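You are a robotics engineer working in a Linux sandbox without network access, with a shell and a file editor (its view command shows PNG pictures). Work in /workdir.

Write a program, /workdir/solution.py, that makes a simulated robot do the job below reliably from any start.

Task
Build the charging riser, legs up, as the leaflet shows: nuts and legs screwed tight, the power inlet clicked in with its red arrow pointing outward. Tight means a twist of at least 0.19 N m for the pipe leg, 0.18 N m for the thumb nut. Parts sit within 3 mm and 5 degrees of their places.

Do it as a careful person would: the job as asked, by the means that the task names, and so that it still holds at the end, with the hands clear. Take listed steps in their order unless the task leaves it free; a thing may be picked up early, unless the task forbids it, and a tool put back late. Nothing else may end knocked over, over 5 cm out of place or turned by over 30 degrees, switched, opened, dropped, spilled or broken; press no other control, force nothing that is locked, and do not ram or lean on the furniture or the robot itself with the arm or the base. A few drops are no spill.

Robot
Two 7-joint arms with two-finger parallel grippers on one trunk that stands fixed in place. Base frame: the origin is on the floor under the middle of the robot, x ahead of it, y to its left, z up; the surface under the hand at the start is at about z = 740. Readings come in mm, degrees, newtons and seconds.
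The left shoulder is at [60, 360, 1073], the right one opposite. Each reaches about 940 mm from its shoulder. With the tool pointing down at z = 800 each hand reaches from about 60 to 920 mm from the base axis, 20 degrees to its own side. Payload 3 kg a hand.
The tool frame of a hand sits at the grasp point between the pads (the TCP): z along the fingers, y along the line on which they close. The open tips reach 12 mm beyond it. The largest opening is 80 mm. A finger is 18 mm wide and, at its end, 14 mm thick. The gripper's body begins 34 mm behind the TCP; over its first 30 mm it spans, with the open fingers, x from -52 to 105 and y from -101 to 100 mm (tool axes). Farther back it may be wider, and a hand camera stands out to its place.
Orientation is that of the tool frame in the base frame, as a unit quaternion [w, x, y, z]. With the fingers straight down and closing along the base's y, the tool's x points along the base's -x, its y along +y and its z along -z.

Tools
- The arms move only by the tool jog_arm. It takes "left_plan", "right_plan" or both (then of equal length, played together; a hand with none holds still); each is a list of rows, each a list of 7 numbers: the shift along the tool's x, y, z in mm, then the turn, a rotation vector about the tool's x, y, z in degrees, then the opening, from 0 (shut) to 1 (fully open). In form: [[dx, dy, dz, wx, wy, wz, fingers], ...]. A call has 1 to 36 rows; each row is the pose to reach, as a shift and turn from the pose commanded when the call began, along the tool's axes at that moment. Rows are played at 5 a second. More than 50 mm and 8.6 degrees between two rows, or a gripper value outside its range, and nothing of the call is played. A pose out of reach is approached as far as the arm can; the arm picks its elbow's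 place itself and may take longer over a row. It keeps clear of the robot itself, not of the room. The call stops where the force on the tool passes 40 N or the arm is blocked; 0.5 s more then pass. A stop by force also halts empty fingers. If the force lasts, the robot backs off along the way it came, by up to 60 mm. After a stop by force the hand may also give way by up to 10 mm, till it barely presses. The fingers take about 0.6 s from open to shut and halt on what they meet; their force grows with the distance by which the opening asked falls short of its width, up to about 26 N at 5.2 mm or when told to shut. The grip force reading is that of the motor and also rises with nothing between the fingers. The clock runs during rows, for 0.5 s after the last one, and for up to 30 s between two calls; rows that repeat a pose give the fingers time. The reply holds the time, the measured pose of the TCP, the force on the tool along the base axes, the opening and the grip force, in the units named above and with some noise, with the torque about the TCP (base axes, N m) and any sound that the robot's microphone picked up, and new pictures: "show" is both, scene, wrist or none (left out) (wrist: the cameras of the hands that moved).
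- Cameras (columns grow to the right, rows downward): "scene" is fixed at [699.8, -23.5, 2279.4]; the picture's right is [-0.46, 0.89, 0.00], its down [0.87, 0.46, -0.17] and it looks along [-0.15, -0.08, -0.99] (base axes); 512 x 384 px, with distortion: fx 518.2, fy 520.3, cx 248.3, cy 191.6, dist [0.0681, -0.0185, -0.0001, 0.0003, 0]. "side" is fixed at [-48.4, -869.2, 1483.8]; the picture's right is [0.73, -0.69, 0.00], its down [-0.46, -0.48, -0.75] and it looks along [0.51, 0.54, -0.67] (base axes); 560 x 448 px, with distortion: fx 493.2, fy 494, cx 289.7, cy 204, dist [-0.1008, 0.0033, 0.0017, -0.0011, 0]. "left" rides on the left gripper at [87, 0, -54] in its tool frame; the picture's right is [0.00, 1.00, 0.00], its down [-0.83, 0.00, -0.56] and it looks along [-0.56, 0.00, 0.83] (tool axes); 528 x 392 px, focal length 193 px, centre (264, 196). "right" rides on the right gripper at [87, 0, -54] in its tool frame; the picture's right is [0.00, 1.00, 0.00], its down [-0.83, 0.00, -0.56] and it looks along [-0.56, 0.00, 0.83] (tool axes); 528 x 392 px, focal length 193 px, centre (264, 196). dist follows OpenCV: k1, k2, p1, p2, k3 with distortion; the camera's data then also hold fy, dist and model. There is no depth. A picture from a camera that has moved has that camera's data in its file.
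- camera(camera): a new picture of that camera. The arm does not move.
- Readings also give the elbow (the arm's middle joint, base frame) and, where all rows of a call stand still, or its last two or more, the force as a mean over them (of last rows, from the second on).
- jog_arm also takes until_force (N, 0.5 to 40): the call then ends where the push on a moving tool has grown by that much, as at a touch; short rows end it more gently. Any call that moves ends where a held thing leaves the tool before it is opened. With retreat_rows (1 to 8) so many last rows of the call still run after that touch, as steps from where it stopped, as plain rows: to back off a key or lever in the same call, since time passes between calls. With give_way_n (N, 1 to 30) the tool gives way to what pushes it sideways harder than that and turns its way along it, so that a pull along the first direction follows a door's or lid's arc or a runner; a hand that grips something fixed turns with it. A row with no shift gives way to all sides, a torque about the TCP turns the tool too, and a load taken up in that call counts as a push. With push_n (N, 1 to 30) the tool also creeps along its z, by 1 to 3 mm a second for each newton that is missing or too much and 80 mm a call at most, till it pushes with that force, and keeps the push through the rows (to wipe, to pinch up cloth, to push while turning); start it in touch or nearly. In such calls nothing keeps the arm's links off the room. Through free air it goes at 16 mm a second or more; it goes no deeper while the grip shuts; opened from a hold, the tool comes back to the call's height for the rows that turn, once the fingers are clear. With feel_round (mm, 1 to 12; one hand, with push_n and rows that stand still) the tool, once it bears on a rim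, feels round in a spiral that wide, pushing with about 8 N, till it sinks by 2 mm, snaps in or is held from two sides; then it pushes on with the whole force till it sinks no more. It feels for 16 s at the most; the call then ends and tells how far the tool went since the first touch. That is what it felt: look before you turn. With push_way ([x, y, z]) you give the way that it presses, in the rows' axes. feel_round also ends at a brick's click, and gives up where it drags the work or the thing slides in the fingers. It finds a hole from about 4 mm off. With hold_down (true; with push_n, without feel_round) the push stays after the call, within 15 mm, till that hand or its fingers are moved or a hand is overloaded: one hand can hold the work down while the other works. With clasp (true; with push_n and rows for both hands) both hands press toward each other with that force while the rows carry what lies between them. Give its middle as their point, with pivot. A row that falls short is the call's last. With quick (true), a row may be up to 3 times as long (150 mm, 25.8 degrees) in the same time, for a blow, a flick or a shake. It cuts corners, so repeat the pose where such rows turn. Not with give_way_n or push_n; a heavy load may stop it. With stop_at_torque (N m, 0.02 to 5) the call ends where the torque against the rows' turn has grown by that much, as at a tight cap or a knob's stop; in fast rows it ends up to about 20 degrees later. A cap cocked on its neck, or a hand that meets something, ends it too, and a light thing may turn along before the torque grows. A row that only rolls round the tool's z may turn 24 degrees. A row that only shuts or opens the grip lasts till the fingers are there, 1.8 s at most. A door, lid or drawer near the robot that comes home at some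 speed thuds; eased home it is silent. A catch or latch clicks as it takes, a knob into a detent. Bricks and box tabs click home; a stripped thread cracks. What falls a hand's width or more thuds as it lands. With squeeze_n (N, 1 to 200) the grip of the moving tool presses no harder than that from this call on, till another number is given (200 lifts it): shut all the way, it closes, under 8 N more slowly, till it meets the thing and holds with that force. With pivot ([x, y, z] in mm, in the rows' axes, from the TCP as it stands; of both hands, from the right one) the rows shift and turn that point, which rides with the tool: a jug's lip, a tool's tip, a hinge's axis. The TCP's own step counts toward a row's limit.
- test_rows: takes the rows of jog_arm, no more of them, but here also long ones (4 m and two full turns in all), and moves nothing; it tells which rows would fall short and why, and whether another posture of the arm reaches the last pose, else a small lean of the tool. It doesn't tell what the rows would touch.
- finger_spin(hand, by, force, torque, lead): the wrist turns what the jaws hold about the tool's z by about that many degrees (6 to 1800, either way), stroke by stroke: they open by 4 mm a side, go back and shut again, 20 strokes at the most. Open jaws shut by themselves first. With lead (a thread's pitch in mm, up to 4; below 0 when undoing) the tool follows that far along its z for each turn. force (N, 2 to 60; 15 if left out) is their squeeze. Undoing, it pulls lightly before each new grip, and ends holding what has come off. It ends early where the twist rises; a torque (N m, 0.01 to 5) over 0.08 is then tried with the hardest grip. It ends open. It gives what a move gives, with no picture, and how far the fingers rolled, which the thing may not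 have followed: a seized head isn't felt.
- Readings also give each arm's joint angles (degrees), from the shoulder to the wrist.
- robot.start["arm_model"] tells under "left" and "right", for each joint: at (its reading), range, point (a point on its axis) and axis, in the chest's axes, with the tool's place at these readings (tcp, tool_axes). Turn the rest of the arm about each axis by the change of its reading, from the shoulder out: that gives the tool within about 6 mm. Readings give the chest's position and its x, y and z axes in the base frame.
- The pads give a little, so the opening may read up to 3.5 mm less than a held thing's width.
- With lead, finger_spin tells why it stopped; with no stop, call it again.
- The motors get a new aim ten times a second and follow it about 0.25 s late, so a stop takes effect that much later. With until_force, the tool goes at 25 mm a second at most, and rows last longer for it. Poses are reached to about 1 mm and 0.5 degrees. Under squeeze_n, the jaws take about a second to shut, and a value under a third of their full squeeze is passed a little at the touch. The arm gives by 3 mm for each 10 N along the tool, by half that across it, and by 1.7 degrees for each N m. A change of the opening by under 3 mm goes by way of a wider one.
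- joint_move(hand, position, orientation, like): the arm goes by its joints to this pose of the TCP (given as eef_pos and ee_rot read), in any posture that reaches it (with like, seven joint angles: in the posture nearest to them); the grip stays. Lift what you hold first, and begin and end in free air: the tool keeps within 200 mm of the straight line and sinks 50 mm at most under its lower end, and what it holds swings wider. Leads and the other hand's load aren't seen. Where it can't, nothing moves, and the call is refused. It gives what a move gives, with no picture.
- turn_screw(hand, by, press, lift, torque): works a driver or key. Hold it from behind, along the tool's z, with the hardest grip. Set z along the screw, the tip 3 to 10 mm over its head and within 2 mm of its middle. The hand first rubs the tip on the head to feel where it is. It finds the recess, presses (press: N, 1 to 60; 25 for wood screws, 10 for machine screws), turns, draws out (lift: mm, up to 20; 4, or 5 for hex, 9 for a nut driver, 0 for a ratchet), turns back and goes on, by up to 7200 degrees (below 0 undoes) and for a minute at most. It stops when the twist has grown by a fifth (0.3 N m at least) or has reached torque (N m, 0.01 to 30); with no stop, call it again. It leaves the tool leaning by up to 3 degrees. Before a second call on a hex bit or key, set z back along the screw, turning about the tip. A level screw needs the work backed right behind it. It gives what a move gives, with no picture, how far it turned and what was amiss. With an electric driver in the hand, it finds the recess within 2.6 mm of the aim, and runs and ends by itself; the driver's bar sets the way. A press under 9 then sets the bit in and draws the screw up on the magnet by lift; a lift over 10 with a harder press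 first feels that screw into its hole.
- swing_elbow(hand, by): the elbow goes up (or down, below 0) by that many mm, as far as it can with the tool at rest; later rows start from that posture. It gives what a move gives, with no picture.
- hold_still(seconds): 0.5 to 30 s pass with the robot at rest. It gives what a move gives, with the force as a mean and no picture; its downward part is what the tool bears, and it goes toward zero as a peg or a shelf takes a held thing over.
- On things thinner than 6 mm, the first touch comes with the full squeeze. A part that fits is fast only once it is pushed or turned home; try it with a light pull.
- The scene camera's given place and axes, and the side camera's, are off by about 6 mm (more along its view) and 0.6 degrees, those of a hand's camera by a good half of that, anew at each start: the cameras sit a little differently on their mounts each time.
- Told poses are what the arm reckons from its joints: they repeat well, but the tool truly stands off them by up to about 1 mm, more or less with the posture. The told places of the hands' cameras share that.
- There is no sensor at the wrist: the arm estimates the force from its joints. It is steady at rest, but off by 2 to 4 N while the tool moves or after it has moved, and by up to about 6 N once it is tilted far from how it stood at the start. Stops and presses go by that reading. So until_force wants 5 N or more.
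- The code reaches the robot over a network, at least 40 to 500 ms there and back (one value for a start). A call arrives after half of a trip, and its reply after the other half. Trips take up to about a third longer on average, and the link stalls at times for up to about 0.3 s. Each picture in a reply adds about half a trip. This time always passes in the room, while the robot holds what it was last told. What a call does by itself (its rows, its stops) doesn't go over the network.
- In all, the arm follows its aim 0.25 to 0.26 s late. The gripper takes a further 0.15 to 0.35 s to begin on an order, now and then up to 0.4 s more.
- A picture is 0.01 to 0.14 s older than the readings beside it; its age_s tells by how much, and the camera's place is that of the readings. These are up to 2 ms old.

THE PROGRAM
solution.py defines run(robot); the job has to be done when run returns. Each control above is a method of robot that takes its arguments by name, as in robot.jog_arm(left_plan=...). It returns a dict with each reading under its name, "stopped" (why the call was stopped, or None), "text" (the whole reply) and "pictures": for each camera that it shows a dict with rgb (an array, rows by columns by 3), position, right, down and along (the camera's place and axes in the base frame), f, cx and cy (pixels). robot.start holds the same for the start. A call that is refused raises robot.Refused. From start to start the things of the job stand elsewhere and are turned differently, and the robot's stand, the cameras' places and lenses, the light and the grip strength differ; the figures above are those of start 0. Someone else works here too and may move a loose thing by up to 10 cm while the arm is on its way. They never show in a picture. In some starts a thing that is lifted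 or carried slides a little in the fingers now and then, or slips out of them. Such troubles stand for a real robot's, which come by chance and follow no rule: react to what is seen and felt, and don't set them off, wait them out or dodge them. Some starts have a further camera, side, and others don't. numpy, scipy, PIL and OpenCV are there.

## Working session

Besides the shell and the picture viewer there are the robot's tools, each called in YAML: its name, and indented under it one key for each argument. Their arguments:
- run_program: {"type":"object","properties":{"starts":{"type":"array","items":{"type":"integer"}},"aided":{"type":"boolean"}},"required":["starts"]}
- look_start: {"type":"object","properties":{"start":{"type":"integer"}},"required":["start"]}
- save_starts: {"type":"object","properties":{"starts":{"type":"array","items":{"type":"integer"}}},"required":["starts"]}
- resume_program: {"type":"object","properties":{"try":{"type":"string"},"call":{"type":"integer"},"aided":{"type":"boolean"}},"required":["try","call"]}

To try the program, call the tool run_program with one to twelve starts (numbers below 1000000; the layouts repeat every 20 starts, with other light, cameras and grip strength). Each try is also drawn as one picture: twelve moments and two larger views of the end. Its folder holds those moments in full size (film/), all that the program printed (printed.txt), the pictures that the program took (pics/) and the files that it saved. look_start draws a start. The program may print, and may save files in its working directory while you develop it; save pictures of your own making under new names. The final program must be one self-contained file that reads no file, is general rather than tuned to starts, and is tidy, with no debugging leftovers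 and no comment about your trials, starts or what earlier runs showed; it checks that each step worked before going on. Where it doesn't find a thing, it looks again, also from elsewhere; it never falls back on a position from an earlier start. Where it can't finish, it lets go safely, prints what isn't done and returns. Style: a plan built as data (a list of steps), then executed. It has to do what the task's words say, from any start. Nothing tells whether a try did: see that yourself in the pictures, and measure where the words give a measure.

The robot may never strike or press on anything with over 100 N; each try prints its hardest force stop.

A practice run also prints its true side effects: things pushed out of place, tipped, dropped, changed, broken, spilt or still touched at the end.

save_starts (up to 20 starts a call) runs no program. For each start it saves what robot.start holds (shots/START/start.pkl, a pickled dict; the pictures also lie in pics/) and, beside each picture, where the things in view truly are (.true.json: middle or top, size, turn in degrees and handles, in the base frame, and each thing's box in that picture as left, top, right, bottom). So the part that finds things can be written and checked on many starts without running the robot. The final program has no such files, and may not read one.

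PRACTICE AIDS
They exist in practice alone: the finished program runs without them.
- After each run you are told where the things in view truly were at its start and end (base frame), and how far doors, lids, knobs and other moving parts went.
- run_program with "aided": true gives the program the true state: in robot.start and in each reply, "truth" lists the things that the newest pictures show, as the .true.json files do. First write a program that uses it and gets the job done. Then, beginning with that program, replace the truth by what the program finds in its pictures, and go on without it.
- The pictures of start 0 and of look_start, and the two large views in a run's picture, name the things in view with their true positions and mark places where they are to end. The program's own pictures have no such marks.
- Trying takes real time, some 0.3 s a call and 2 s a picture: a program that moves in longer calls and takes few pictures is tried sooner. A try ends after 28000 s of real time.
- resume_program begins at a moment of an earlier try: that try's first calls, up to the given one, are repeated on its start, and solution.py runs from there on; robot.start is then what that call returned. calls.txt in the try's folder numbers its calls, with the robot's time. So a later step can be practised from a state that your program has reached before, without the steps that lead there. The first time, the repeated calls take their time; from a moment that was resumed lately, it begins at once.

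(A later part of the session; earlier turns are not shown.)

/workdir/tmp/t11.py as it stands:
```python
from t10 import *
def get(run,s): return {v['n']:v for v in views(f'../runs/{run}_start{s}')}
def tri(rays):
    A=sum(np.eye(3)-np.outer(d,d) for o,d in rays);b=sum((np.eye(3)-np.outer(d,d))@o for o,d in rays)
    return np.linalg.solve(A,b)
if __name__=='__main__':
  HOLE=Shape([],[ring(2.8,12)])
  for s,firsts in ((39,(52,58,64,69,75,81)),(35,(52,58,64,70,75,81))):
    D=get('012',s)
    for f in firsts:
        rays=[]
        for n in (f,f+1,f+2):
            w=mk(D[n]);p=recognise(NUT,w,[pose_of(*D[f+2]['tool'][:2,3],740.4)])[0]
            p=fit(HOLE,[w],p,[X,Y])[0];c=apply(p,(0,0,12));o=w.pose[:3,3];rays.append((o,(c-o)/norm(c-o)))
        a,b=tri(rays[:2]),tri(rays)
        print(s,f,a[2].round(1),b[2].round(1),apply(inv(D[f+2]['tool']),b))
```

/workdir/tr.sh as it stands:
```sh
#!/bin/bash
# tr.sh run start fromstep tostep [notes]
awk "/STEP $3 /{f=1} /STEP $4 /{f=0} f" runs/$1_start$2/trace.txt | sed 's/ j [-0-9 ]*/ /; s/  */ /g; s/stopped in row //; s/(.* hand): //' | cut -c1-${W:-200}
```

```bash
cd /workdir && cat tmp/t31.py; for r in 020 023; do for d in runs/${r}_*; do echo -n "$d: "; awk '/STEP 4 /{f=1} /STEP 5 /{f=0} f' $d/trace.txt | grep "pressed gap" | tr '\n' ' ' | sed 's/## pressed gap//g'; echo -n " | glides: "; awk '/STEP 16 /{f=1} f' $d/trace.txt | grep "pressed gap" | awk '{printf "%s ", $4}'; echo; done; done
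```

```text
import sys,glob,re,numpy as np
A={};R={}
for path in sorted(p for a in sys.argv[1:] for p in glob.glob(f'../runs/{a}_*')):
    for l in open(path+'/trace.txt'):
        if l.startswith('## STEP'): k=l.split('(')[0].split()[-1]
        elif l.startswith('## touch'):
            w=l.split();g,rest,entry=float(w[3]),float(w[5]),float(w[7])
            (A if g<min(rest+2.5,(rest+entry)/2) else R).setdefault((k,rest,entry),[]).append(g)
for k in A:
    g=np.array(A[k]+R.get(k,[]));u,c=np.unique(g.round(),return_counts=True)
    print(k,len(A[k]),len(R.get(k,[])),' '.join(f"{int(a)}:{b}" for a,b in zip(u,c)))
runs/020_start51:  0.1 ['snap']  | glides: -1.2 -2.1 -1.5 -1.7 
runs/020_start54:  -2.1 ['snap']  | glides: -2.1 -1.8 -1.4 -1.6 
runs/020_start55:  -0.7 ['snap']  | glides: -1.9 -0.9 -2.0 -2.0 
runs/020_start57:  -1.1 ['snap']  | glides: -2.4 -1.7 -1.8 -1.9 
runs/020_start59:  0.2 ['snap']  | glides: 0.1 -0.6 0.3 0.7 
runs/020_start61:  0.4 ['snap']  | glides: -2.4 -2.6 -2.2 -2.7 
runs/020_start63:  0.7 ['snap']  | glides: -0.9 -0.7 -1.3 -0.5 
runs/020_start64:  -0.6 ['snap']  | glides: -2.2 -2.4 -2.5 -2.1 
runs/020_start66:  0.1 ['snap']  | glides: 11.4 11.1 11.0 11.1 -1.2 -1.3 -2.3 -1.3 
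runs/020_start67:  0.1 ['snap']  | glides: -1.3 -2.0 -2.1 -1.9 
runs/020_start69:  -0.2 ['snap']  | glides: -1.9 -1.4 -1.9 -2.3 
runs/020_start70:  -1.0 ['snap']  | glides: -2.5 -1.9 -1.7 -1.5 
runs/023_start52:  -1.1 ['snap']  | glides: -2.8 -2.7 -2.6 -2.5 
runs/023_start53:  -0.5 ['snap']  | glides: -1.5 -2.5 -2.3 -1.5 
runs/023_start54:  -1.1 ['snap']  | glides: -2.4 -2.0 -2.9 -2.2 
runs/023_start56:  -0.7 ['snap']  | glides: -2.6 -1.9 -2.3 -1.8 
runs/023_start58:  -0.2 ['snap']  | glides: -1.2 -1.1 -1.8 -2.0 
runs/023_start60:  0.4 ['snap']  | glides: -0.8 -1.5 -1.5 -1.0 
runs/023_start62:  0.8 ['snap']  | glides: -0.3 -0.2 -0.9 -0.2 
runs/023_start65:  0.6 ['snap']  | glides: 
runs/023_start68:  -0.9 ['snap']  | glides: -2.4 -1.8 -2.6 -1.7 
runs/023_start77:  -0.8 ['snap']  | glides: -2.3 -2.0 -2.3 -2.7 
runs/023_start83:  1.0 ['snap']  1.0 ['snap']  1.0 ['snap']  1.0 ['snap']  | glides: -1.6 -1.2 -2.2 -1.3 
runs/023_start87:  -0.4 ['snap']  | glides: -1.3 -2.0 -2.5 -1.8 
```

```bash
cd /workdir && ./tr.sh 023 65 2 4 | grep -v "^[0-9]* view" | cut -c1-170 | head -170
```

```text
## STEP 2 foam pad (0, -33, -8)
## grasp foam pad right [ 444.57 -393.4 754.53 0. -0. 59.56] hold [14.5] 0 67.0 True 5.4
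110 169.7 r jog n=14 445.5 -394.2 863.4 y59.6 t0.3 F -1 -2 0 tw-0.31 o67.2 
## look foam pad 110 [0. 0. 0. 0. 0. 0.01] 0.93
112 172.4 r jog n=2 445.5 -394.3 863.3 y59.7 t0.3 F -1 -3 -1 tw-0.31 o67.2 
113 173.6 r jog n=3 445.6 -394.0 798.3 y59.7 t0.3 F 0 0 0 tw-0.15 o67.2 
## look foam pad 45 [ 0.03 -0.21 0. 0. 0. 0.17] 0.95
## height [ 0.39 0.07 -0.72 0. 0. -0.08] 0.99
115 174.5 r jog n=1 445.8 -393.9 778.9 y59.6 t0.3 F -1 0 0 tw-0.25 o67.2 
116 177.1 r jog n=10 until=8 445.9 -394.2 753.6 y59.7 t0.3 F 1 0 0 tw-0.29 o67.2 
117 178.9 r jog n=1 445.9 -394.1 753.7 y59.7 t0.3 F 1 1 0 tw-0.26 o48.1 
## gripped [ 0.16 0.04 -0.83 0.14 0.21 -0. ] 0.98 seen -0.3
119 180.2 r jog n=3 445.6 -394.5 783.5 y59.7 t0.3 F 0 -2 0 tw-0.26 o48.1 
120 183.1 r jog n=11 572.8 -64.4 820.0 y84.3 t0.5 F 1 1 1 tw-0.04 o48.1 
121 184.0 r jog n=2 572.6 -65.0 799.0 y84.2 t0.4 F 0 -3 0 tw-0.20 o48.1 
## load [-1.6 0.21 0.61 0. -0.71 0. ] 0.73 0.7 0.68 
## board [ 0.42 -0.12 0.06 0. 0. 0.07] 0.99
123 185.4 r jog n=3 572.8 -64.8 786.2 y84.2 t0.4 F 0 0 -1 tw-0.30 o48.1 
124 187.3 r jog n=7 until=8 573.6 -65.0 775.5 y84.2 t0.4 F 0 0 1 tw-0.23 o48.1 7 TOUCH; 
## touch gap 0.3 rest 0 entry 8 [0. 0. 0.]
125 188.5 r jog n=1 573.1 -65.2 775.5 y84.2 t0.4 F 0 0 0 tw-0.24 o56.1 
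126 189.9 r jog n=4 573.0 -64.6 829.8 y84.2 t0.4 F 1 -1 -1 tw-0.31 o56.1 
## board [-0.11 -0.07 -0.2 0. 0. -0.02] 0.98
## seated? [-0.16 2.17 0.12] 0.91 colour 1.00 match 0.77
## STEP 3 foam pad (0, 33, -8)
## grasp foam pad right [ 729.62 -348.76 754.53 0. -0. 93.07] hold [14.5] 0 57.0 True 6.0
128 193.1 r jog n=11 730.1 -348.9 864.7 y93.1 t0.2 F -2 -2 -2 tw-0.25 o57.0 
## look foam pad 110 [-0. -0. 0. 0. 0. 0.] 0.92
130 195.7 r jog n=2 731.8 -347.7 864.6 y93.6 t0.2 F -3 0 -1 tw-0.22 o57.0 
131 196.9 r jog n=3 732.7 -347.8 799.8 y93.6 t0.3 F 1 -2 0 tw-0.22 o57.0 
## look foam pad 45 [ 0.19 -0.06 0. 0. 0. -0.01] 0.95
## height [-0.05 0.41 -0.59 0. 0. 0.03] 1.0
133 197.8 r jog n=1 732.8 -348.1 779.9 y93.6 t0.3 F 0 -2 1 tw-0.24 o57.0 
134 200.6 r jog n=11 until=8 732.4 -347.9 755.2 y93.6 t0.3 F 0 -2 1 tw-0.20 o57.0 
135 202.3 r jog n=1 732.3 -347.9 755.1 y93.6 t0.3 F 0 -2 1 tw-0.22 o47.8 
## gripped [-0.05 0.02 0.57 0.09 -0.24 0. ] 0.93 seen 0.4
137 203.6 r jog n=3 732.5 -348.0 785.0 y93.6 t0.3 F 1 -1 0 tw-0.12 o47.8 
138 207.0 r jog n=13 579.3 1.7 858.4 y84.0 t0.4 F 1 -1 0 tw-0.19 o0.0 13 the held thing left the tool; 
## TROUBLE the foam pad slipped out of the fingers
139 208.6 r jog n=5 579.3 1.8 898.5 y84.0 t0.3 F 1 -1 -1 tw-0.31 o0.0 
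## examine foam pad [579.87 0.58 766.54]
140 212.7 r jog n=17 580.1 0.9 898.7 y-145.1 t0.3 F 0 0 0 tw-0.16 o80.0 
141 213.8 r jog n=3 579.4 0.1 846.2 y-145.2 t0.3 F 2 0 -2 tw-0.16 o80.0 
143 215.2 r swi by=300 580.1 0.9 845.8 y-145.2 t0.3 F 0 0 -3 tw-0.28 o80.0 right hand out of reach, approached as far as the arm can: row 1
144 218.2 r jog n=12 580.4 0.6 846.3 y124.7 t0.2 F 0 -1 0 tw-0.33 o80.0 
146 221.3 r jog n=12 580.2 0.5 846.1 y34.8 t0.2 F 0 -2 -1 tw-0.19 o80.0 
148 224.4 r jog n=12 579.7 0.5 845.6 y-55.3 t0.4 F 0 -1 -1 tw-0.13 o80.0 
## identify t12 16.1 0.84; t44 3.8 0.20; t41 2.5 0.13; [579.92 3.64 770.02]
## examined foam pad [579.92 3.64 770.02] tilt 12 score 0.84
150 234.6 r jog n=18 580.3 1.0 846.1 y84.0 t0.2 F 1 0 0 tw-0.22 o66.9 
151 235.6 r jog n=2 579.9 -0.3 821.9 y83.9 t0.2 F 1 -3 -1 tw-0.21 o66.9 
152 237.3 r jog n=2 580.0 -0.3 817.2 y83.9 t0.2 F 1 -2 0 tw-0.20 o0.0 
153 238.3 r jog n=2 580.2 0.6 794.9 y83.9 t0.2 F 1 -4 -1 tw-0.17 o0.0 
154 240.0 r jog n=6 until=8 580.5 0.9 788.6 y83.9 t0.2 F 0 -3 0 tw-0.06 o0.0 6 TOUCH; 
155 241.1 r jog n=7 until=8 580.4 1.0 788.6 y83.9 t0.2 F 0 -2 0 tw-0.11 o0.0 3 TOUCH; 
## pressed gap 4.6 []
156 242.1 r jog n=2 579.6 0.8 829.6 y83.8 t0.2 F 1 -1 0 tw-0.16 o0.0 
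157 243.4 r jog n=1 579.6 0.9 829.2 y83.8 t0.2 F 1 0 0 tw-0.22 o60.5 
## board [-0.26 0.26 0.09 0. 0. -0.04] 0.94
## seated? [0.22 2.89 0.05] 0.53 colour 1.00 match 0.65
## DOUBT felt False
## examine foam pad [579.66 0.87 766.63]
159 248.1 r jog n=19 579.9 0.7 845.6 y-145.3 t0.1 F -2 0 0 tw-0.20 o80.0 
161 251.2 r jog n=12 580.4 0.7 845.9 y124.7 t0.3 F -1 -1 0 tw-0.25 o80.0 
163 254.3 r jog n=12 580.1 1.0 846.4 y34.7 t0.1 F 2 -1 -1 tw-0.16 o80.0 
165 257.4 r jog n=12 579.8 0.5 845.4 y-55.2 t0.1 F 1 0 2 tw-0.16 o80.0 
## identify t11 16.6 0.87; t42 3.9 0.20; t43 2.4 0.13; [579.8 3.72 769.93]
## examined foam pad [579.8 3.72 769.93] tilt 11 score 0.87
## TROUBLE the foam pad is not in its seat
167 265.2 r jog n=5 580.1 0.5 886.0 y-55.0 t0.1 F 0 -2 1 tw-0.22 o80.0 
## examine foam pad [579.66 0.87 766.63]
168 272.7 r jog n=34 580.1 0.3 886.0 y-145.1 t0.2 F -1 0 -2 tw-0.10 o80.0 
169 273.6 r jog n=2 579.6 0.8 846.1 y-145.1 t0.2 F -1 0 0 tw-0.30 o80.0 
171 276.7 r jog n=12 579.7 1.1 846.6 y124.6 t0.3 F 2 -2 -1 tw-0.16 o80.0 
173 279.8 r jog n=12 579.8 1.3 845.8 y34.7 t0.2 F 2 -2 -2 tw-0.23 o80.0 
175 282.9 r jog n=12 579.5 1.4 846.0 y-55.2 t0.2 F 0 -2 1 tw-0.19 o80.0 
## identify t11 16.9 0.88; t41 4.1 0.21; t43 2.4 0.13; [579.65 3.7 769.92]
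## examined foam pad [579.65 3.7 769.92] tilt 11 score 0.88
177 292.8 r jog n=18 580.5 0.6 845.8 y83.9 t0.2 F -2 1 -2 tw-0.17 o66.9 
178 293.8 r jog n=2 579.4 0.1 821.5 y83.8 t0.2 F -1 0 -2 tw-0.16 o66.9 
179 295.3 r jog n=2 579.6 1.1 817.0 y83.8 t0.2 F 0 -1 0 tw-0.16 o0.0 
180 296.2 r jog n=2 579.5 1.2 795.7 y83.8 t0.2 F -2 -2 1 tw-0.21 o0.0 
181 297.9 r jog n=6 until=8 579.7 1.4 789.1 y83.8 t0.2 F -1 -2 0 tw-0.15 o0.0 6 TOUCH; 
182 299.0 r jog n=7 until=8 579.6 1.4 789.2 y83.8 t0.2 F -1 -2 0 tw-0.10 o0.0 3 TOUCH; 
## pressed gap 5.1 []
183 300.0 r jog n=2 579.9 1.5 828.3 y83.8 t0.2 F -1 -1 0 tw-0.14 o0.0 
184 301.5 r jog n=1 579.4 1.2 828.4 y84.0 t0.2 F 0 -1 -1 tw-0.13 o59.8 
## board [-0.16 0.07 0.13 0. 0. 0.09] 0.93
## seated? [0.26 2.76 0.18] 0.55 colour 1.00 match 0.66
## DOUBT felt False
## examine foam pad [579.45 0.97 766.76]
186 306.2 r jog n=19 579.9 0.4 845.9 y-145.1 t0.1 F 0 -1 0 tw-0.18 o79.8 
188 309.3 r jog n=12 579.7 1.0 845.7 y124.7 t0.0 F 0 -2 -1 tw-0.29 o79.8 
190 312.4 r jog n=12 579.4 1.1 846.2 y34.9 t0.2 F -1 -2 -2 tw-0.39 o79.8 
192 315.5 r jog n=12 579.4 0.8 845.6 y-55.0 t0.2 F 0 -4 -1 tw-0.29 o79.8 
## identify t11 16.8 0.88; t46 3.5 0.18; t45 2.4 0.13; [579.6 3.47 769.86]
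## examined foam pad [579.6 3.47 769.86] tilt 11 score 0.88
## TROUBLE the foam pad is not in its seat
194 323.2 r jog n=5 579.5 0.8 886.0 y-54.9 t0.2 F 0 -2 0 tw-0.24 o79.8 
## examine foam pad [579.45 0.97 766.76]
195 324.2 r swi by=300 579.4 0.9 886.0 y-55.0 t0.2 F 0 -2 0 tw-0.24 o79.8 right hand out of reach, approached as far as the arm can: row 1
196 331.6 r jog n=34 579.4 1.0 886.3 y-145.2 t0.3 F 0 1 1 tw-0.26 o79.8 
197 332.6 r jog n=2 579.6 0.9 846.0 y-145.3 t0.3 F 0 0 -1 tw-0.10 o79.8 
199 335.7 r jog n=12 579.6 1.2 846.3 y124.7 t0.3 F -1 -1 0 tw-0.12 o79.8 
201 338.8 r jog n=12 579.5 1.0 846.5 y35.0 t0.2 F 1 -2 0 tw-0.21 o79.8 
203 341.9 r jog n=12 579.1 1.1 846.2 y-55.3 t0.2 F 0 -1 0 tw-0.30 o79.8 
## identify t11 16.6 0.87; t44 3.7 0.19; t43 2.6 0.14; [579.56 3.44 770.24]
## examined foam pad [579.56 3.44 770.24] tilt 11 score 0.87
## grasp foam pad right [579.35 2.06 785.17 3.62 -4.62 86.62] hold [19.42] 6 67.0 False 71.2
205 353.5 r jog n=21 579.8 2.1 894.9 y86.9 t5.2 F -1 -2 -3 tw-0.25 o66.9 
## look foam pad 110 [ 0.32 0.19 0.06 -0.07 0. 0.34] 0.68
207 356.0 r jog n=2 579.9 2.1 894.9 y86.8 t5.2 F -1 -2 -3 tw-0.26 o66.9 
208 357.2 r jog n=3 579.6 2.1 829.5 y86.8 t5.2 F 0 -2 -1 tw-0.06 o66.9 
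## look foam pad 45 [-0.03 -0.09 -0.01 0.12 -0.01 -0.61] 0.72
## height [-0.36 0.01 -0.64 -0. 0. 0. ] 0.85
210 358.1 r jog n=1 578.9 -0.3 810.3 y86.8 t5.2 F -1 -4 -1 tw-0.12 o66.9 
211 360.9 r jog n=11 until=8 579.6 2.0 785.2 y86.3 t5.3 F -1 -3 0 tw-0.29 o66.9 
212 362.5 r jog n=1 579.6 2.0 785.2 y86.3 t5.3 F -1 -3 0 tw-0.31 o47.8 
## gripped [ 0.24 -0.02 0.01 -0.07 -0.02 0.01] 0.61 seen -0.5
214 363.8 r jog n=3 579.9 2.3 815.0 y86.5 t5.3 F -1 -2 -1 tw-0.14 o47.8 
215 367.6 r jog n=14 764.9 -379.1 860.5 y59.9 t5.9 F 0 0 -2 tw-0.30 o47.8 
216 368.7 r jog n=3 765.5 -378.5 777.3 y60.1 t6.2 F 0 0 -1 tw-0.32 o47.8 
## load [-1.61 -0.03 0.15 0. 1.08 -0. ] 1.0 0.98 0.95 
## set down [ 764. -380. 740.03 -0. -0. -120. ] tilt 0 lean 6
218 369.6 r jog n=1 765.6 -378.4 766.5 y60.1 t6.2 F -1 -2 0 tw-0.27 o47.8 
219 371.2 r jog n=5 until=8 765.9 -378.4 758.3 y60.2 t6.1 F -1 -2 6 tw-0.23 o47.8 
220 373.1 r jog n=1 766.0 -378.3 758.4 y60.2 t6.1 F 1 -2 0 tw-0.26 o61.9 
221 374.4 r jog n=4 764.7 -378.2 809.9 y60.2 t6.1 F 0 -3 -3 tw-0.15 o61.9 
## grasp foam pad right [ 764. -380. 754.53 0. -0. 60. ] hold [14.5] 0 67.0 True 5.7
222 376.2 r jog n=5 764.3 -380.1 863.9 y59.7 t0.2 F 0 -1 -2 tw-0.17 o66.7 
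## look foam pad 110 [-0. -0.01 0. 0. 0. -0. ] 0.94
224 383.1 r jog n=23 764.8 -379.6 863.5 y-119.8 t0.3 F -1 -1 -3 tw-0.25 o66.7 
225 384.4 r jog n=3 764.5 -379.6 799.0 y-119.7 t0.2 F 0 -2 -1 tw-0.20 o66.7 
## look foam pad 45 [ 0.86 -0.02 0. 0. 0. 0.04] 0.93
## height [-0.53 0. -0.7 0. 0. -0.03] 0.99
227 385.4 r jog n=1 765.0 -379.1 778.7 y-119.7 t0.2 F -2 0 -2 tw-0.29 o66.7 
228 387.9 r jog n=10 until=8 765.2 -378.6 753.9 y-119.7 t0.2 F 0 -1 1 tw-0.09 o66.7 
229 389.7 r jog n=1 765.2 -378.6 754.0 y-119.7 t0.2 F 0 -1 0 tw-0.10 o48.1 
## gripped [-0.16 -0.05 -0.53 -0.2 -0.12 -0. ] 0.98 seen 0.2
231 390.9 r jog n=3 765.2 -379.0 783.5 y-119.7 t0.2 F -1 -1 -2 tw-0.22 o48.1 
232 392.7 r swi by=300 765.9 -378.5 784.6 y-119.7 t0.2 F -1 -1 0 tw-0.26 o48.1 right hand out of reach, approached as far as the arm can: row 1
233 399.4 r jog n=30 579.4 1.5 887.8 y83.7 t0.1 F 0 0 0 tw-0.30 o48.1 
234 400.5 r jog n=3 579.6 0.9 799.7 y84.2 t0.0 F 2 -1 -1 tw-0.18 o48.1 
## load [-1.23 0.09 1.06 0. 0.8 0. ] 0.98 -0.24 0.97 
## board [ 0.02 -0.11 0.04 0. 0. -0.05] 0.98
236 401.9 r jog n=3 579.7 1.4 787.2 y84.1 t0.2 F 1 0 0 tw-0.30 o48.1 
237 404.2 r jog n=6 until=8 579.8 1.2 775.5 y84.1 t0.3 F 0 0 1 tw-0.25 o48.1 6 TOUCH; 
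## touch gap -1.0 rest 0 entry 8 [-0. -0. 0.]
238 405.5 r jog n=1 579.9 1.1 775.5 y84.1 t0.3 F 0 0 1 tw-0.25 o56.1 
239 406.9 r jog n=4 579.3 0.9 830.4 y84.1 t0.3 F 0 -1 -2 tw-0.22 o56.1 
## board [ 0.12 -0.01 -0.09 0. 0. -0. ] 1.0
## seated? [0.14 0.96 0.16] 0.91 colour 1.00 match 0.78
```

```bash
cd /workdir && grep -n "view" runs/023_start65/trace.txt | awk -F: '$2+0>276' | head -30 | tr '\n' ';'; cat tmp/pics.py; cat tmp/held.py; cat tmp/t10.py; cat tmp/lib.py
```

```text
416:279 view 79 look_from;419:282 view 80 look_from;422:285 view 81 look_from;424:287 view 82 look_from;428:289 view 83 look_from;431:291 view 84 look_from;434:293 view 85 look_from;437:295 view 86 look_from;440:297 view 87 look_from;443:299 view 88 look_from;447:302 view 89 look_from;450:304 view 90 look_from;455:308 view 91 look_from;458:310 view 92 look_from;461:312 view 93 look_from;464:314 view 94 look_from;469:318 view 95 look_from;472:320 view 96 look_from;475:322 view 97 look_from;478:324 view 98 look_from;483:327 view 99 look_from;486:330 view 100 look_from;489:333 view 101 look_from;491:335 view 102 look_from;498:340 view 103 look_from;501:342 view 104 look_from;504:344 view 105 look_from;507:346 view 106 look_from;513:351 view 107 look_from;516:353 view 108 look_from;# pics.py run:start:n,n,n ... [zoom] : raw pictures (central crop)
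from held import *
import os
Zm=float(os.environ.get('Z',1));ims=[]
for a in sys.argv[1:]:
    run,s,ns=a.split(':');ns=list(map(int,ns.split(',')))
    for v in views(f'../runs/{run}_start{s}'):
        if v['n'] in ns:
            im=v['picture']['rgb'][:,:,::-1];cy=int(os.environ.get('CY',196 if Zm==1 else 130))
            M=np.array([[Zm,0,264-Zm*264],[0,Zm,196-Zm*cy]],float)
            im=cv2.warpAffine(im,M,(528,392),flags=cv2.INTER_CUBIC);cv2.putText(im,f"{s} {v['n']} {v['why']}",(2,14),0,.5,(255,0,255),1);ims.append(im)
while len(ims)%3: ims.append(ims[0]*0)
cv2.imwrite('o.png',np.vstack([np.hstack(ims[i:i+3]) for i in range(0,len(ims),3)]))
import sys,pickle,glob
from lib import *
NAMES={'coil unit':'charging coil unit','flange':'leg flange'}
def views(path):
    f=open(path+'/views.pkl','rb')
    while True:
        try: yield pickle.load(f)
        except Exception: return
if __name__=='__main__':
  for path in sys.argv[1:]:
    print(path)
    for v in views(path):
        if v['load'] and v['truth']:
            name,pose=v['load']; k=[k for k in KINDS if k.name==name][0] if isinstance(KINDS,(list,tuple)) else [k for k in KINDS.values() if k.name==name][0]
            est=apply(v['tool']@pose,(0,0,k.height/2))
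            c=[t for t in v['truth'] if t['name']==NAMES.get(name,name)]
            if not c: continue
            t=min(c,key=lambda t:norm(np.array(t['centre'])-est))
            print('  ',v['n'],v['why'],name,(np.array(t['centre'])-est).round(1),'yaw',round(wrapped(t['yaw']-yaw_of(v['tool']@pose),90),1) if k.symmetry else '','tilt',t['tilt'])
from held import *
def mk(v):
    cam=newcam();cam.mount=v['mount'];cam.table_colour=v['colour']
    return mkview(v['picture'],cam,v['opening'],v['tool'])
if __name__=='__main__':
  ims=[]
  for s,ns in ((39,(21,31,36,41,46)),(20,(21,26,45)),(22,(41,46)),(27,(21,41))):
    for v in views(f'../runs/009_start{s}'):
        if v['n'] in ns and v['load']:
            w=mk(v);k=KINDS[v['load'][0]]
            ims.append(crop(w,k.shape,v['tool']@v['load'][1],440,f"{s} {v['n']}"))
  cv2.imwrite('o.png',np.vstack([np.hstack(ims[i:i+4]) for i in (0,4,8)]))
import sys,pickle,glob,json,time
exec(''.join(open('/workdir/src/'+f).read() for f in ('a_geometry.py','b_kit.py','c_vision.py','d_arm.py','e_bench.py','f_work.py')))
VERBOSE=[0]
def note(*a):
    if VERBOSE[0]: print('##',*a)
def trace_call(*a): pass
def log_view(*a): pass
KINDS={k.name:k for k in (COIL,FOAM,INLET,PLATE,NUT,FLANGE,LEG,GLIDE)}
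from mont import mont
np.set_printoptions(precision=2,suppress=True,linewidth=200)
CAM=np.eye(4);CAM[:3,:3]=Rotation.from_matrix(np.array([[0,1,0],[-.8272,0,-.5619],[-.5619,0,.8272]]).T).as_matrix();CAM[:3,3]=86.8,0,-53.2
def newcam():
    c=Camera.__new__(Camera);c.mount=CAM.copy();c.table_colour=np.float32([140,108,85]);return c
def mkview(p,cam,opening,tool=None):
    if tool is None: tool=pose_from(p['position'],[p['right'],p['down'],p['along']])@inv(CAM)
    v=View(p,cam,tool,opening);v.raw=p['rgb'];return v
def startviews(s):
    d=pickle.load(open(f'/workdir/shots/{s}/start.pkl','rb'))
    return [mkview(d['pictures'][k],newcam(),80) for k in ('left','right')]
def crop(v,shape,pose,S=360,text='',reach=1.5):
    P,uv,n=v.contour(shape,pose);sh=v.shows(uv);u=uv[sh] if sh.sum()>3 else uv.clip(0,500)
    c=(u.min(0)+u.max(0))/2;k=S/((u.max(0)-u.min(0)).max()*1.25+14)
    M=np.array([[k,0,S/2-k*c[0]],[0,k,S/2-k*c[1]]])
    im=cv2.warpAffine(v.raw,M,(S,S),flags=cv2.INTER_CUBIC)[:,:,::-1].copy()
    e=v.edges(shape,pose,reach)[1]
    for q in e@M[:,:2].T+M[:,2]: cv2.circle(im,(int(round(q[0])),int(round(q[1]))),1,(0,255,0),-1)
    for q in uv[sh]@M[:,:2].T+M[:,2]: cv2.circle(im,(int(round(q[0])),int(round(q[1]))),1,(0,0,255),-1)
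    cv2.putText(im,text,(2,14),0,.5,(255,0,255),1)
    return im
```

```bash
cd /workdir/tmp && python pics.py 023:65:79,80,81,82,83,84,85,86,87
```

```text
(no output)
```

View /workdir/tmp/o.png

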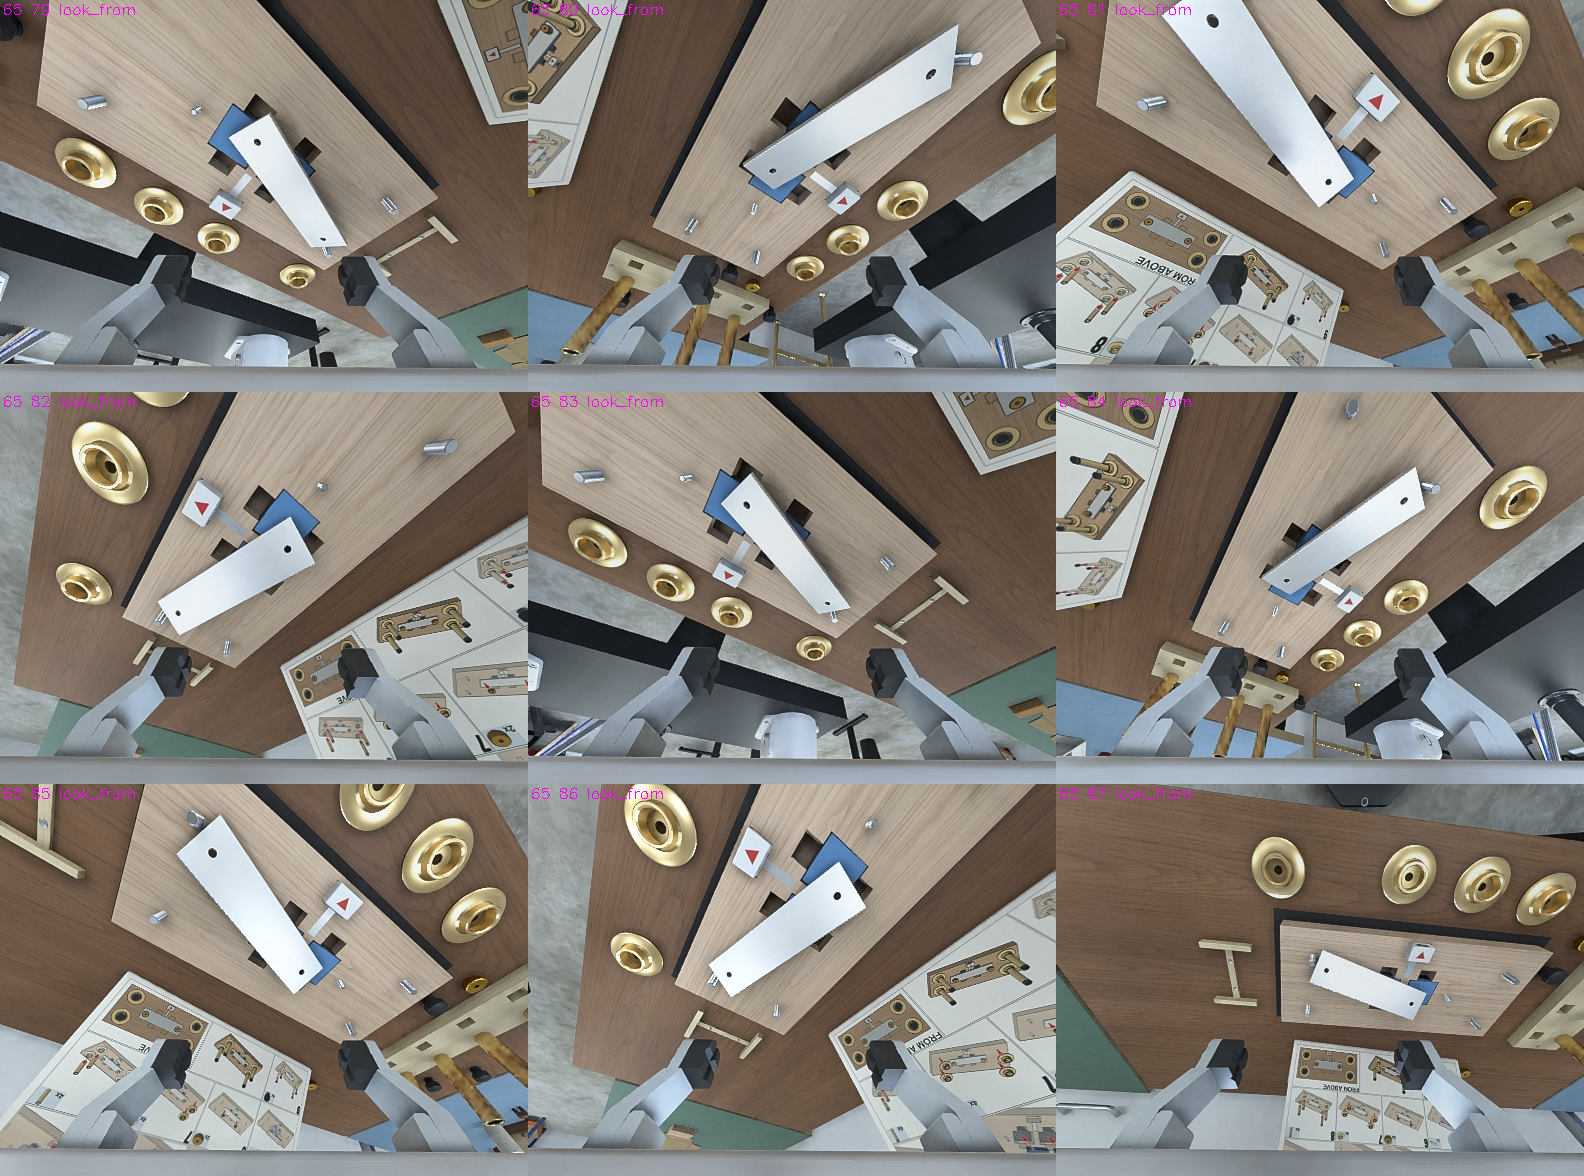

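```bash
cd /workdir && cat src/exp8.py; cat build.py; grep -l "examine cover plate" runs/*/trace.txt | while read f; do echo "$f $(grep -c 'TROUBLE the cover plate slipped' $f) $(grep -c 'examine cover plate' $f) $(grep 'examined cover plate' $f | awk '{print $(NF-2), $NF}' | tr '\n' ';')"; done; cat tmp/bench.py | head -60; du -sh runs; df -h . | tail -1
```

```text
PLAN[:] = [PLAN[i] for i in (0, 2, 4, 5, 6, 8, 11, 12, 15, 16, 19)]
_draw_out, _check_board, _lower_in = Assembler.draw_out, Assembler.check_board, Assembler.lower_in
DROPS = {}
def mode(self):
    n = len(self.bench.fitted)
    if n not in DROPS:
        rng = np.random.default_rng(int(abs(self.arms[0].camera.table_colour.sum()) * 100) + n)
        DROPS[n] = rng.choice(["lift", "carry", "carry", "over", "in"]), rng.uniform(0.15, 0.85)
    return DROPS[n]
def drop(self):
    arm = self.arm
    note("DROP", mode(self), arm.pose[:3, 3])
    DROPS[len(self.bench.fitted)] = None, 0
    arm.load = None
    arm.set_jaws(min(80, arm.opening + 12))
    raise Trouble("dropped on purpose")
def draw_out(self):
    _draw_out(self)
    if mode(self)[0] == "lift":
        drop(self)
def lower_in(self, step):
    how, part = mode(self)
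    if how == "carry":
        goal = raised(self.seating_pose(step, inv(self.arm.load.pose)), step.entry + 16)
        poses = line(self.arm.aim, goal, 12, self.arm.roll_to(goal))
        relief = self.bench.relief()
        h = max([goal[2, 3]] + [p[2, 3] + 12 - relief.headroom(self.arm.body(p, self.arm.opening), 12) for p in poses[:-1]])
        self.travel(at_height(poses[int(part * len(poses))], h))
        drop(self)
    _lower_in(self, step)
    if how == "in":
        self.arm.move(raised(self.arm.aim, part * step.entry), stride=8)
        drop(self)
def check_board(self, step):
    _check_board(self, step)
    if mode(self)[0] == "over":
        drop(self)
Assembler.draw_out, Assembler.check_board, Assembler.lower_in = draw_out, check_board, lower_in
import sys,re
final='final' in sys.argv
parts=['a_geometry']+([] if final else ['dev'])+['b_kit','c_vision','d_arm','e_bench','f_work']+[a for a in sys.argv[1:] if a.startswith('exp')]
s=''.join(open(f'/workdir/src/{p}.py').read() for p in parts)
if final: s=''.join(l for l in s.splitlines(True) if '#DEV' not in l)
compile(s,'solution.py','exec')
open('/workdir/solution.py','w').write(s);print(len(s.splitlines()),'lines')
runs/019_start40/trace.txt 0 1 0 0.72;
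runs/019_start41/trace.txt 0 12 5 0.04;21 0.75;21 0.70;21 0.76;21 0.77;21 0.72;21 0.76;21 0.78;22 0.77;21 0.75;21 0.77;22 0.77;
runs/019_start43/trace.txt 0 12 16 0.82;16 0.84;17 0.85;16 0.84;16 0.82;16 0.83;16 0.84;16 0.83;16 0.79;16 0.82;17 0.82;17 0.84;
runs/019_start44/trace.txt 1 2 0 0.84;0 0.83;
runs/019_start46/trace.txt 0 2 14 0.21;14 0.85;
runs/019_start47/trace.txt 0 1 0 0.65;
runs/019_start50/trace.txt 2 15 0 0.72;33 0.68;33 0.70;32 0.50;30 0.22;28 0.25;34 0.72;34 0.74;29 0.22;34 0.70;34 0.72;34 0.71;33 0.69;33 0.70;33 0.69;
runs/023_start65/trace.txt 1 3 28 0.20;8 0.08;27 0.10;
runs/023_start83/trace.txt 1 1 1 0.63;
from t11 import *
import re
def bench(run,s,D=None):
    if run=='008':
        from t3 import load8
        o=load8(s);return Bench(o['right'][0],o['left'][1]+o['right'][1])
    if D is None:
        D={}
        for v in views(f'../runs/{run}_start{s}'):
            D[v['n']]=v
            if v['n']>17: break
    l=[l for l in open(f'../runs/{run}_start{s}/trace.txt') if 'calibrated' in l][-1]
    return Bench(pose_of(*map(float,re.search(r'\[(.*?)\]',l).group(1).split())),[mk(D[n]) for n in (6,7,8,9,14,15,16,17)])
def assembler(run,s,D=None):
    class R: start=pickle.load(open(f'../shots/{s%20}/start.pkl','rb'))
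    A=Assembler(R);A.bench=bench(run,s,D);return A
def tag(g): return '%s%s%s%s:%d'%(g.arm.side[0],'' if g.direct else '*','L%d/%d'%(lean_of(g.tool)+.5,lean_of(g.hold)+.5) if lean_of(g.tool)+lean_of(g.hold)>1 else '','b%.0f'%b if (b:=norm(g.hold[:3,3]-(0,0,g.part.kind.hub))-g.part.kind.grip+g.part.kind.hub)>1 else '',g.cost)
def plan(A,st,out):
    b=A.bench
    for _ in range(5):
        g=A.choose_grasp(st);A.arms.sort(key=lambda a:a is not g.arm);b.loose.remove(g.part);out.append(tag(g))
        if g.direct: break
        arm=g.arm;arm.pose=arm.aim=raised(g.tool,30);arm.load=Part(st.kind,inv(g.hold));arm.opening=width_between(st.kind,g.hold)-1;A.taken_from=g.part.pose
        t=A.resting_place(st)@most_upright(arm.load,arm.opening);arm.load=None
        out[-1]+='>(%d,%d,t%d,f%d)'%(t[0,3],t[1,3],tilt_of(t)+.5,apply(t,st.kind.corners)[:,2].min()-b.table+.5)
        if tilt_of(t)<35: t=pose_of(*t[:2,3],b.table,rz=yaw_of(t))
        else:
            ax=np.cross((0,0,1),t[:3,2]);ax/=norm(ax);t[:3,:3]=pose_of(0,0,0,*ax*((70 if st.kind is GLIDE else 90)-tilt_of(t)))[:3,:3]@t[:3,:3]
            t=raised(t,b.table-apply(t,st.kind.corners)[:,2].min())
            if not st.kind.symmetry: t=t@pose_of(rz=np.degrees(np.arctan2(t[2,1],t[2,0])))
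        b.loose.append(Part(st.kind,t))
    b.fitted.append(Part(st.kind,b.seat(st)))
if __name__=='__main__':
  for a in sys.argv[1:]:
    run,s=a.split(':');s=int(s);A=assembler(run,s);out=[];t=time.time();b=A.bench
    print(s,'doubts',[(p.kind.name,round(float(p.score),2)) for p in b.loose if p.doubtful],[len(b.stock(k)) for k in KINDS.values()])
    for st in PLAN:
        if not b.stock(st.kind): out.append('NONE');b.fitted.append(Part(st.kind,b.seat(st)));continue
        try: plan(A,st,out)
        except Trouble as e: out.append(str(e))
    print('    ',*out,'%.1fs'%(time.time()-t),flush=True)
6.9G	runs
/dev/vda        252G  8.5G   73G  11% /
```

```bash
cd /workdir && for s in 41 43 50; do echo == $s; awk '/STEP [0-9]* cover/{f=1} /STEP [0-9]* thumb/{f=0} f' runs/019_start$s/trace.txt | grep -E "DROP|TROUBLE|grasp|examined|view" | awk '/view/{v=$3; next} {print v, $0}' | cut -c1-170 | head -24; done
```

```text
== 41
 ## grasp cover plate right [ 510.43 -385.56  764.02   -0.     -0.     -6.53] hold [11.] 0 72.00000000000003 True 5.4
48 ## DROP (np.str_('carry'), 0.3275410093439627) [ 514.4 -279.9  820. ]
48 ## TROUBLE dropped on purpose
53 ## examined cover plate [278.63  61.65 737.  ] tilt 5 score 0.04
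58 ## examined cover plate [ 517.8  -318.81  753.04] tilt 21 score 0.75
58 ## grasp cover plate right [ 517.24 -323.68  765.72   21.23   -1.22   -6.52] hold [16.] 0 72.00000000000003 False 217.7
60 ## TROUBLE the fingers did not close on the cover plate
64 ## examined cover plate [ 517.62 -318.75  751.94] tilt 21 score 0.70
64 ## grasp cover plate right [ 517.09 -323.66  766.06   21.43   -1.08   -6.55] hold [16.] 0 72.00000000000003 False 254.9
66 ## TROUBLE the fingers did not close on the cover plate
70 ## examined cover plate [ 517.36 -318.52  752.16] tilt 21 score 0.76
70 ## grasp cover plate right [ 512.7  -322.68  765.28   20.08  -18.9    -9.8 ] hold [15.34] 18 72.00000000000003 False 285.4
72 ## TROUBLE the hand met something beside the cover plate
76 ## examined cover plate [ 517.18 -318.49  752.24] tilt 21 score 0.77
76 ## grasp cover plate right [ 520.8  -323.52  765.     21.7    16.59   -3.22] hold [15.34] 18 72.00000000000003 False 313.7
78 ## TROUBLE the hand met something beside the cover plate
82 ## examined cover plate [ 517.31 -318.45  752.07] tilt 21 score 0.72
82 ## grasp cover plate right [ 516.75 -323.24  765.68   20.9    -1.24   -6.47] hold [16.] 0 72.00000000000003 False 346.7
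84 ## TROUBLE the fingers did not close on the cover plate
88 ## examined cover plate [ 517.06 -318.36  752.08] tilt 21 score 0.76
88 ## grasp cover plate right [ 512.42 -322.45  765.22   19.76  -18.86   -9.73] hold [15.34] 18 72.00000000000003 False 373.7
90 ## TROUBLE the hand met something beside the cover plate
94 ## examined cover plate [ 517.33 -318.46  752.15] tilt 21 score 0.78
94 ## grasp cover plate right [ 520.95 -323.54  765.17   21.96   16.62   -3.18] hold [15.34] 18 72.00000000000003 False 401.0
== 43
 ## grasp cover plate right [ 509.33 -384.4   763.92   -0.     -0.     -5.78] hold [11.] 0 72.00000000000003 True 5.4
92 ## DROP (np.str_('carry'), 0.44523544649413327) [ 517.3 -244.1  821.6]
92 ## TROUBLE dropped on purpose
97 ## examined cover plate [ 516.94 -244.74  788.65] tilt 16 score 0.82
97 ## grasp cover plate right [ 515.05 -243.26  796.81  -13.84   -9.32   35.64] hold [11.] 0 62.000000000000014 False 55.0
105 ## examined cover plate [ 516.42 -244.69  788.68] tilt 16 score 0.84
105 ## grasp cover plate right [ 514.52 -243.23  796.84  -13.75   -9.41   35.83] hold [11.] 0 62.000000000000014 False 54.9
113 ## examined cover plate [ 516.87 -244.1   788.25] tilt 17 score 0.85
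113 ## grasp cover plate right [ 515.66 -242.09  796.42  -15.86   -3.74   35.29] hold [10.95] 6 62.000000000000014 False 61.0
115 ## TROUBLE the hand met something beside the cover plate
119 ## examined cover plate [ 516.72 -244.09  788.65] tilt 16 score 0.84
119 ## grasp cover plate left [ 514.84 -242.69  796.82   12.17  -17.29 -142.25] hold [11.] 0 62.000000000000036 False 67.3
127 ## examined cover plate [ 516.48 -244.71  786.89] tilt 16 score 0.82
127 ## grasp cover plate left [ 514.03 -242.91  797.46   12.16  -17.24 -142.05] hold [13.5] 0 72.00000000000003 False 70.7
135 ## examined cover plate [ 516.21 -244.08  786.72] tilt 16 score 0.83
135 ## grasp cover plate left [ 513.77 -242.2   797.28   12.02  -17.77 -142.37] hold [13.5] 0 62.000000000000036 False 71.6
143 ## examined cover plate [ 516.39 -244.66  787.29] tilt 16 score 0.84
143 ## grasp cover plate left [ 513.94 -242.79  797.85   12.11  -17.64 -142.4 ] hold [13.5] 0 72.00000000000001 False 71.0
151 ## examined cover plate [ 516.49 -244.66  786.69] tilt 16 score 0.83
151 ## grasp cover plate left [ 514.01 -242.79  797.24   12.27  -17.74 -142.27] hold [13.5] 0 62.000000000000014 False 71.7
159 ## examined cover plate [ 516.68 -244.17  786.73] tilt 16 score 0.79
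159 ## grasp cover plate left [ 514.21 -242.27  797.28   12.2   -17.95 -142.19] hold [13.5] 0 62.000000000000036 False 71.8
167 ## examined cover plate [ 516.87 -244.34  786.87] tilt 16 score 0.82
167 ## grasp cover plate left [ 514.42 -242.45  797.42   12.09  -17.84 -142.16] hold [13.5] 0 62.000000000000036 False 71.7
== 50
 ## grasp cover plate right [ 608.65 -284.01  764.59   -0.     -0.     -5.84] hold [11.] 0 72.00000000000003 True 5.6
58 ## TROUBLE the cover plate slipped out of the fingers
63 ## examined cover plate [ 609.15 -284.7   756.13] tilt 0 score 0.72
63 ## grasp cover plate right [ 609.15 -284.7   764.63   -0.     -0.     -5.24] hold [11.] 0 72.00000000000001 True 5.6
66 ## DROP (np.str_('carry'), 0.20060643500483194) [ 612.5 -215.2  822.6]
66 ## TROUBLE dropped on purpose
72 ## examined cover plate [ 617.67 -227.87  764.52] tilt 33 score 0.68
72 ## grasp cover plate right [ 618.56 -233.86  774.83   33.09    4.67    0.82] hold [13.5] 0 62.000000000000014 False 194.7
80 ## examined cover plate [ 618.6  -227.83  764.94] tilt 33 score 0.70
80 ## grasp cover plate right [ 618.33 -235.16  777.42   32.93   -0.91   -1.08] hold [15.93] 6 62.000000000000014 False 133.1
83 ## TROUBLE the cover plate slipped out of the fingers
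89 ## examined cover plate [ 616.88 -230.47  766.12] tilt 32 score 0.50
89 ## grasp cover plate right [ 616.95 -237.63  777.57   32.03   -0.53    2.95] hold [15.93] 6 62.000000000000014 False 132.1
97 ## examined cover plate [ 617.48 -228.81  767.89] tilt 30 score 0.22
105 ## examined cover plate [ 617.19 -229.7   764.98] tilt 28 score 0.25
111 ## examined cover plate [ 618.07 -231.15  765.71] tilt 34 score 0.72
111 ## grasp cover plate right [ 619.38 -237.2   775.41   33.72    5.98    4.28] hold [13.5] 0 62.000000000000014 False 195.5
119 ## examined cover plate [ 617.73 -230.82  765.96] tilt 34 score 0.74
119 ## grasp cover plate right [ 618.94 -236.8   775.11   33.27    5.34    4.42] hold [13.5] 0 62.000000000000014 False 195.0
127 ## examined cover plate [ 617.58 -228.47  767.82] tilt 29 score 0.22
134 ## examined cover plate [ 618.27 -230.69  765.18] tilt 34 score 0.70
134 ## grasp cover plate right [ 619.47 -236.68  774.34   33.31    5.35    4.27] hold [13.5] 0 62.000000000000014 False 198.6
142 ## examined cover plate [ 618.86 -230.99  766.17] tilt 34 score 0.72
142 ## grasp cover plate right [ 620.1  -236.95  775.33   33.15    5.48    4.54] hold [13.5] 0 62.000000000000014 False 194.4
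```

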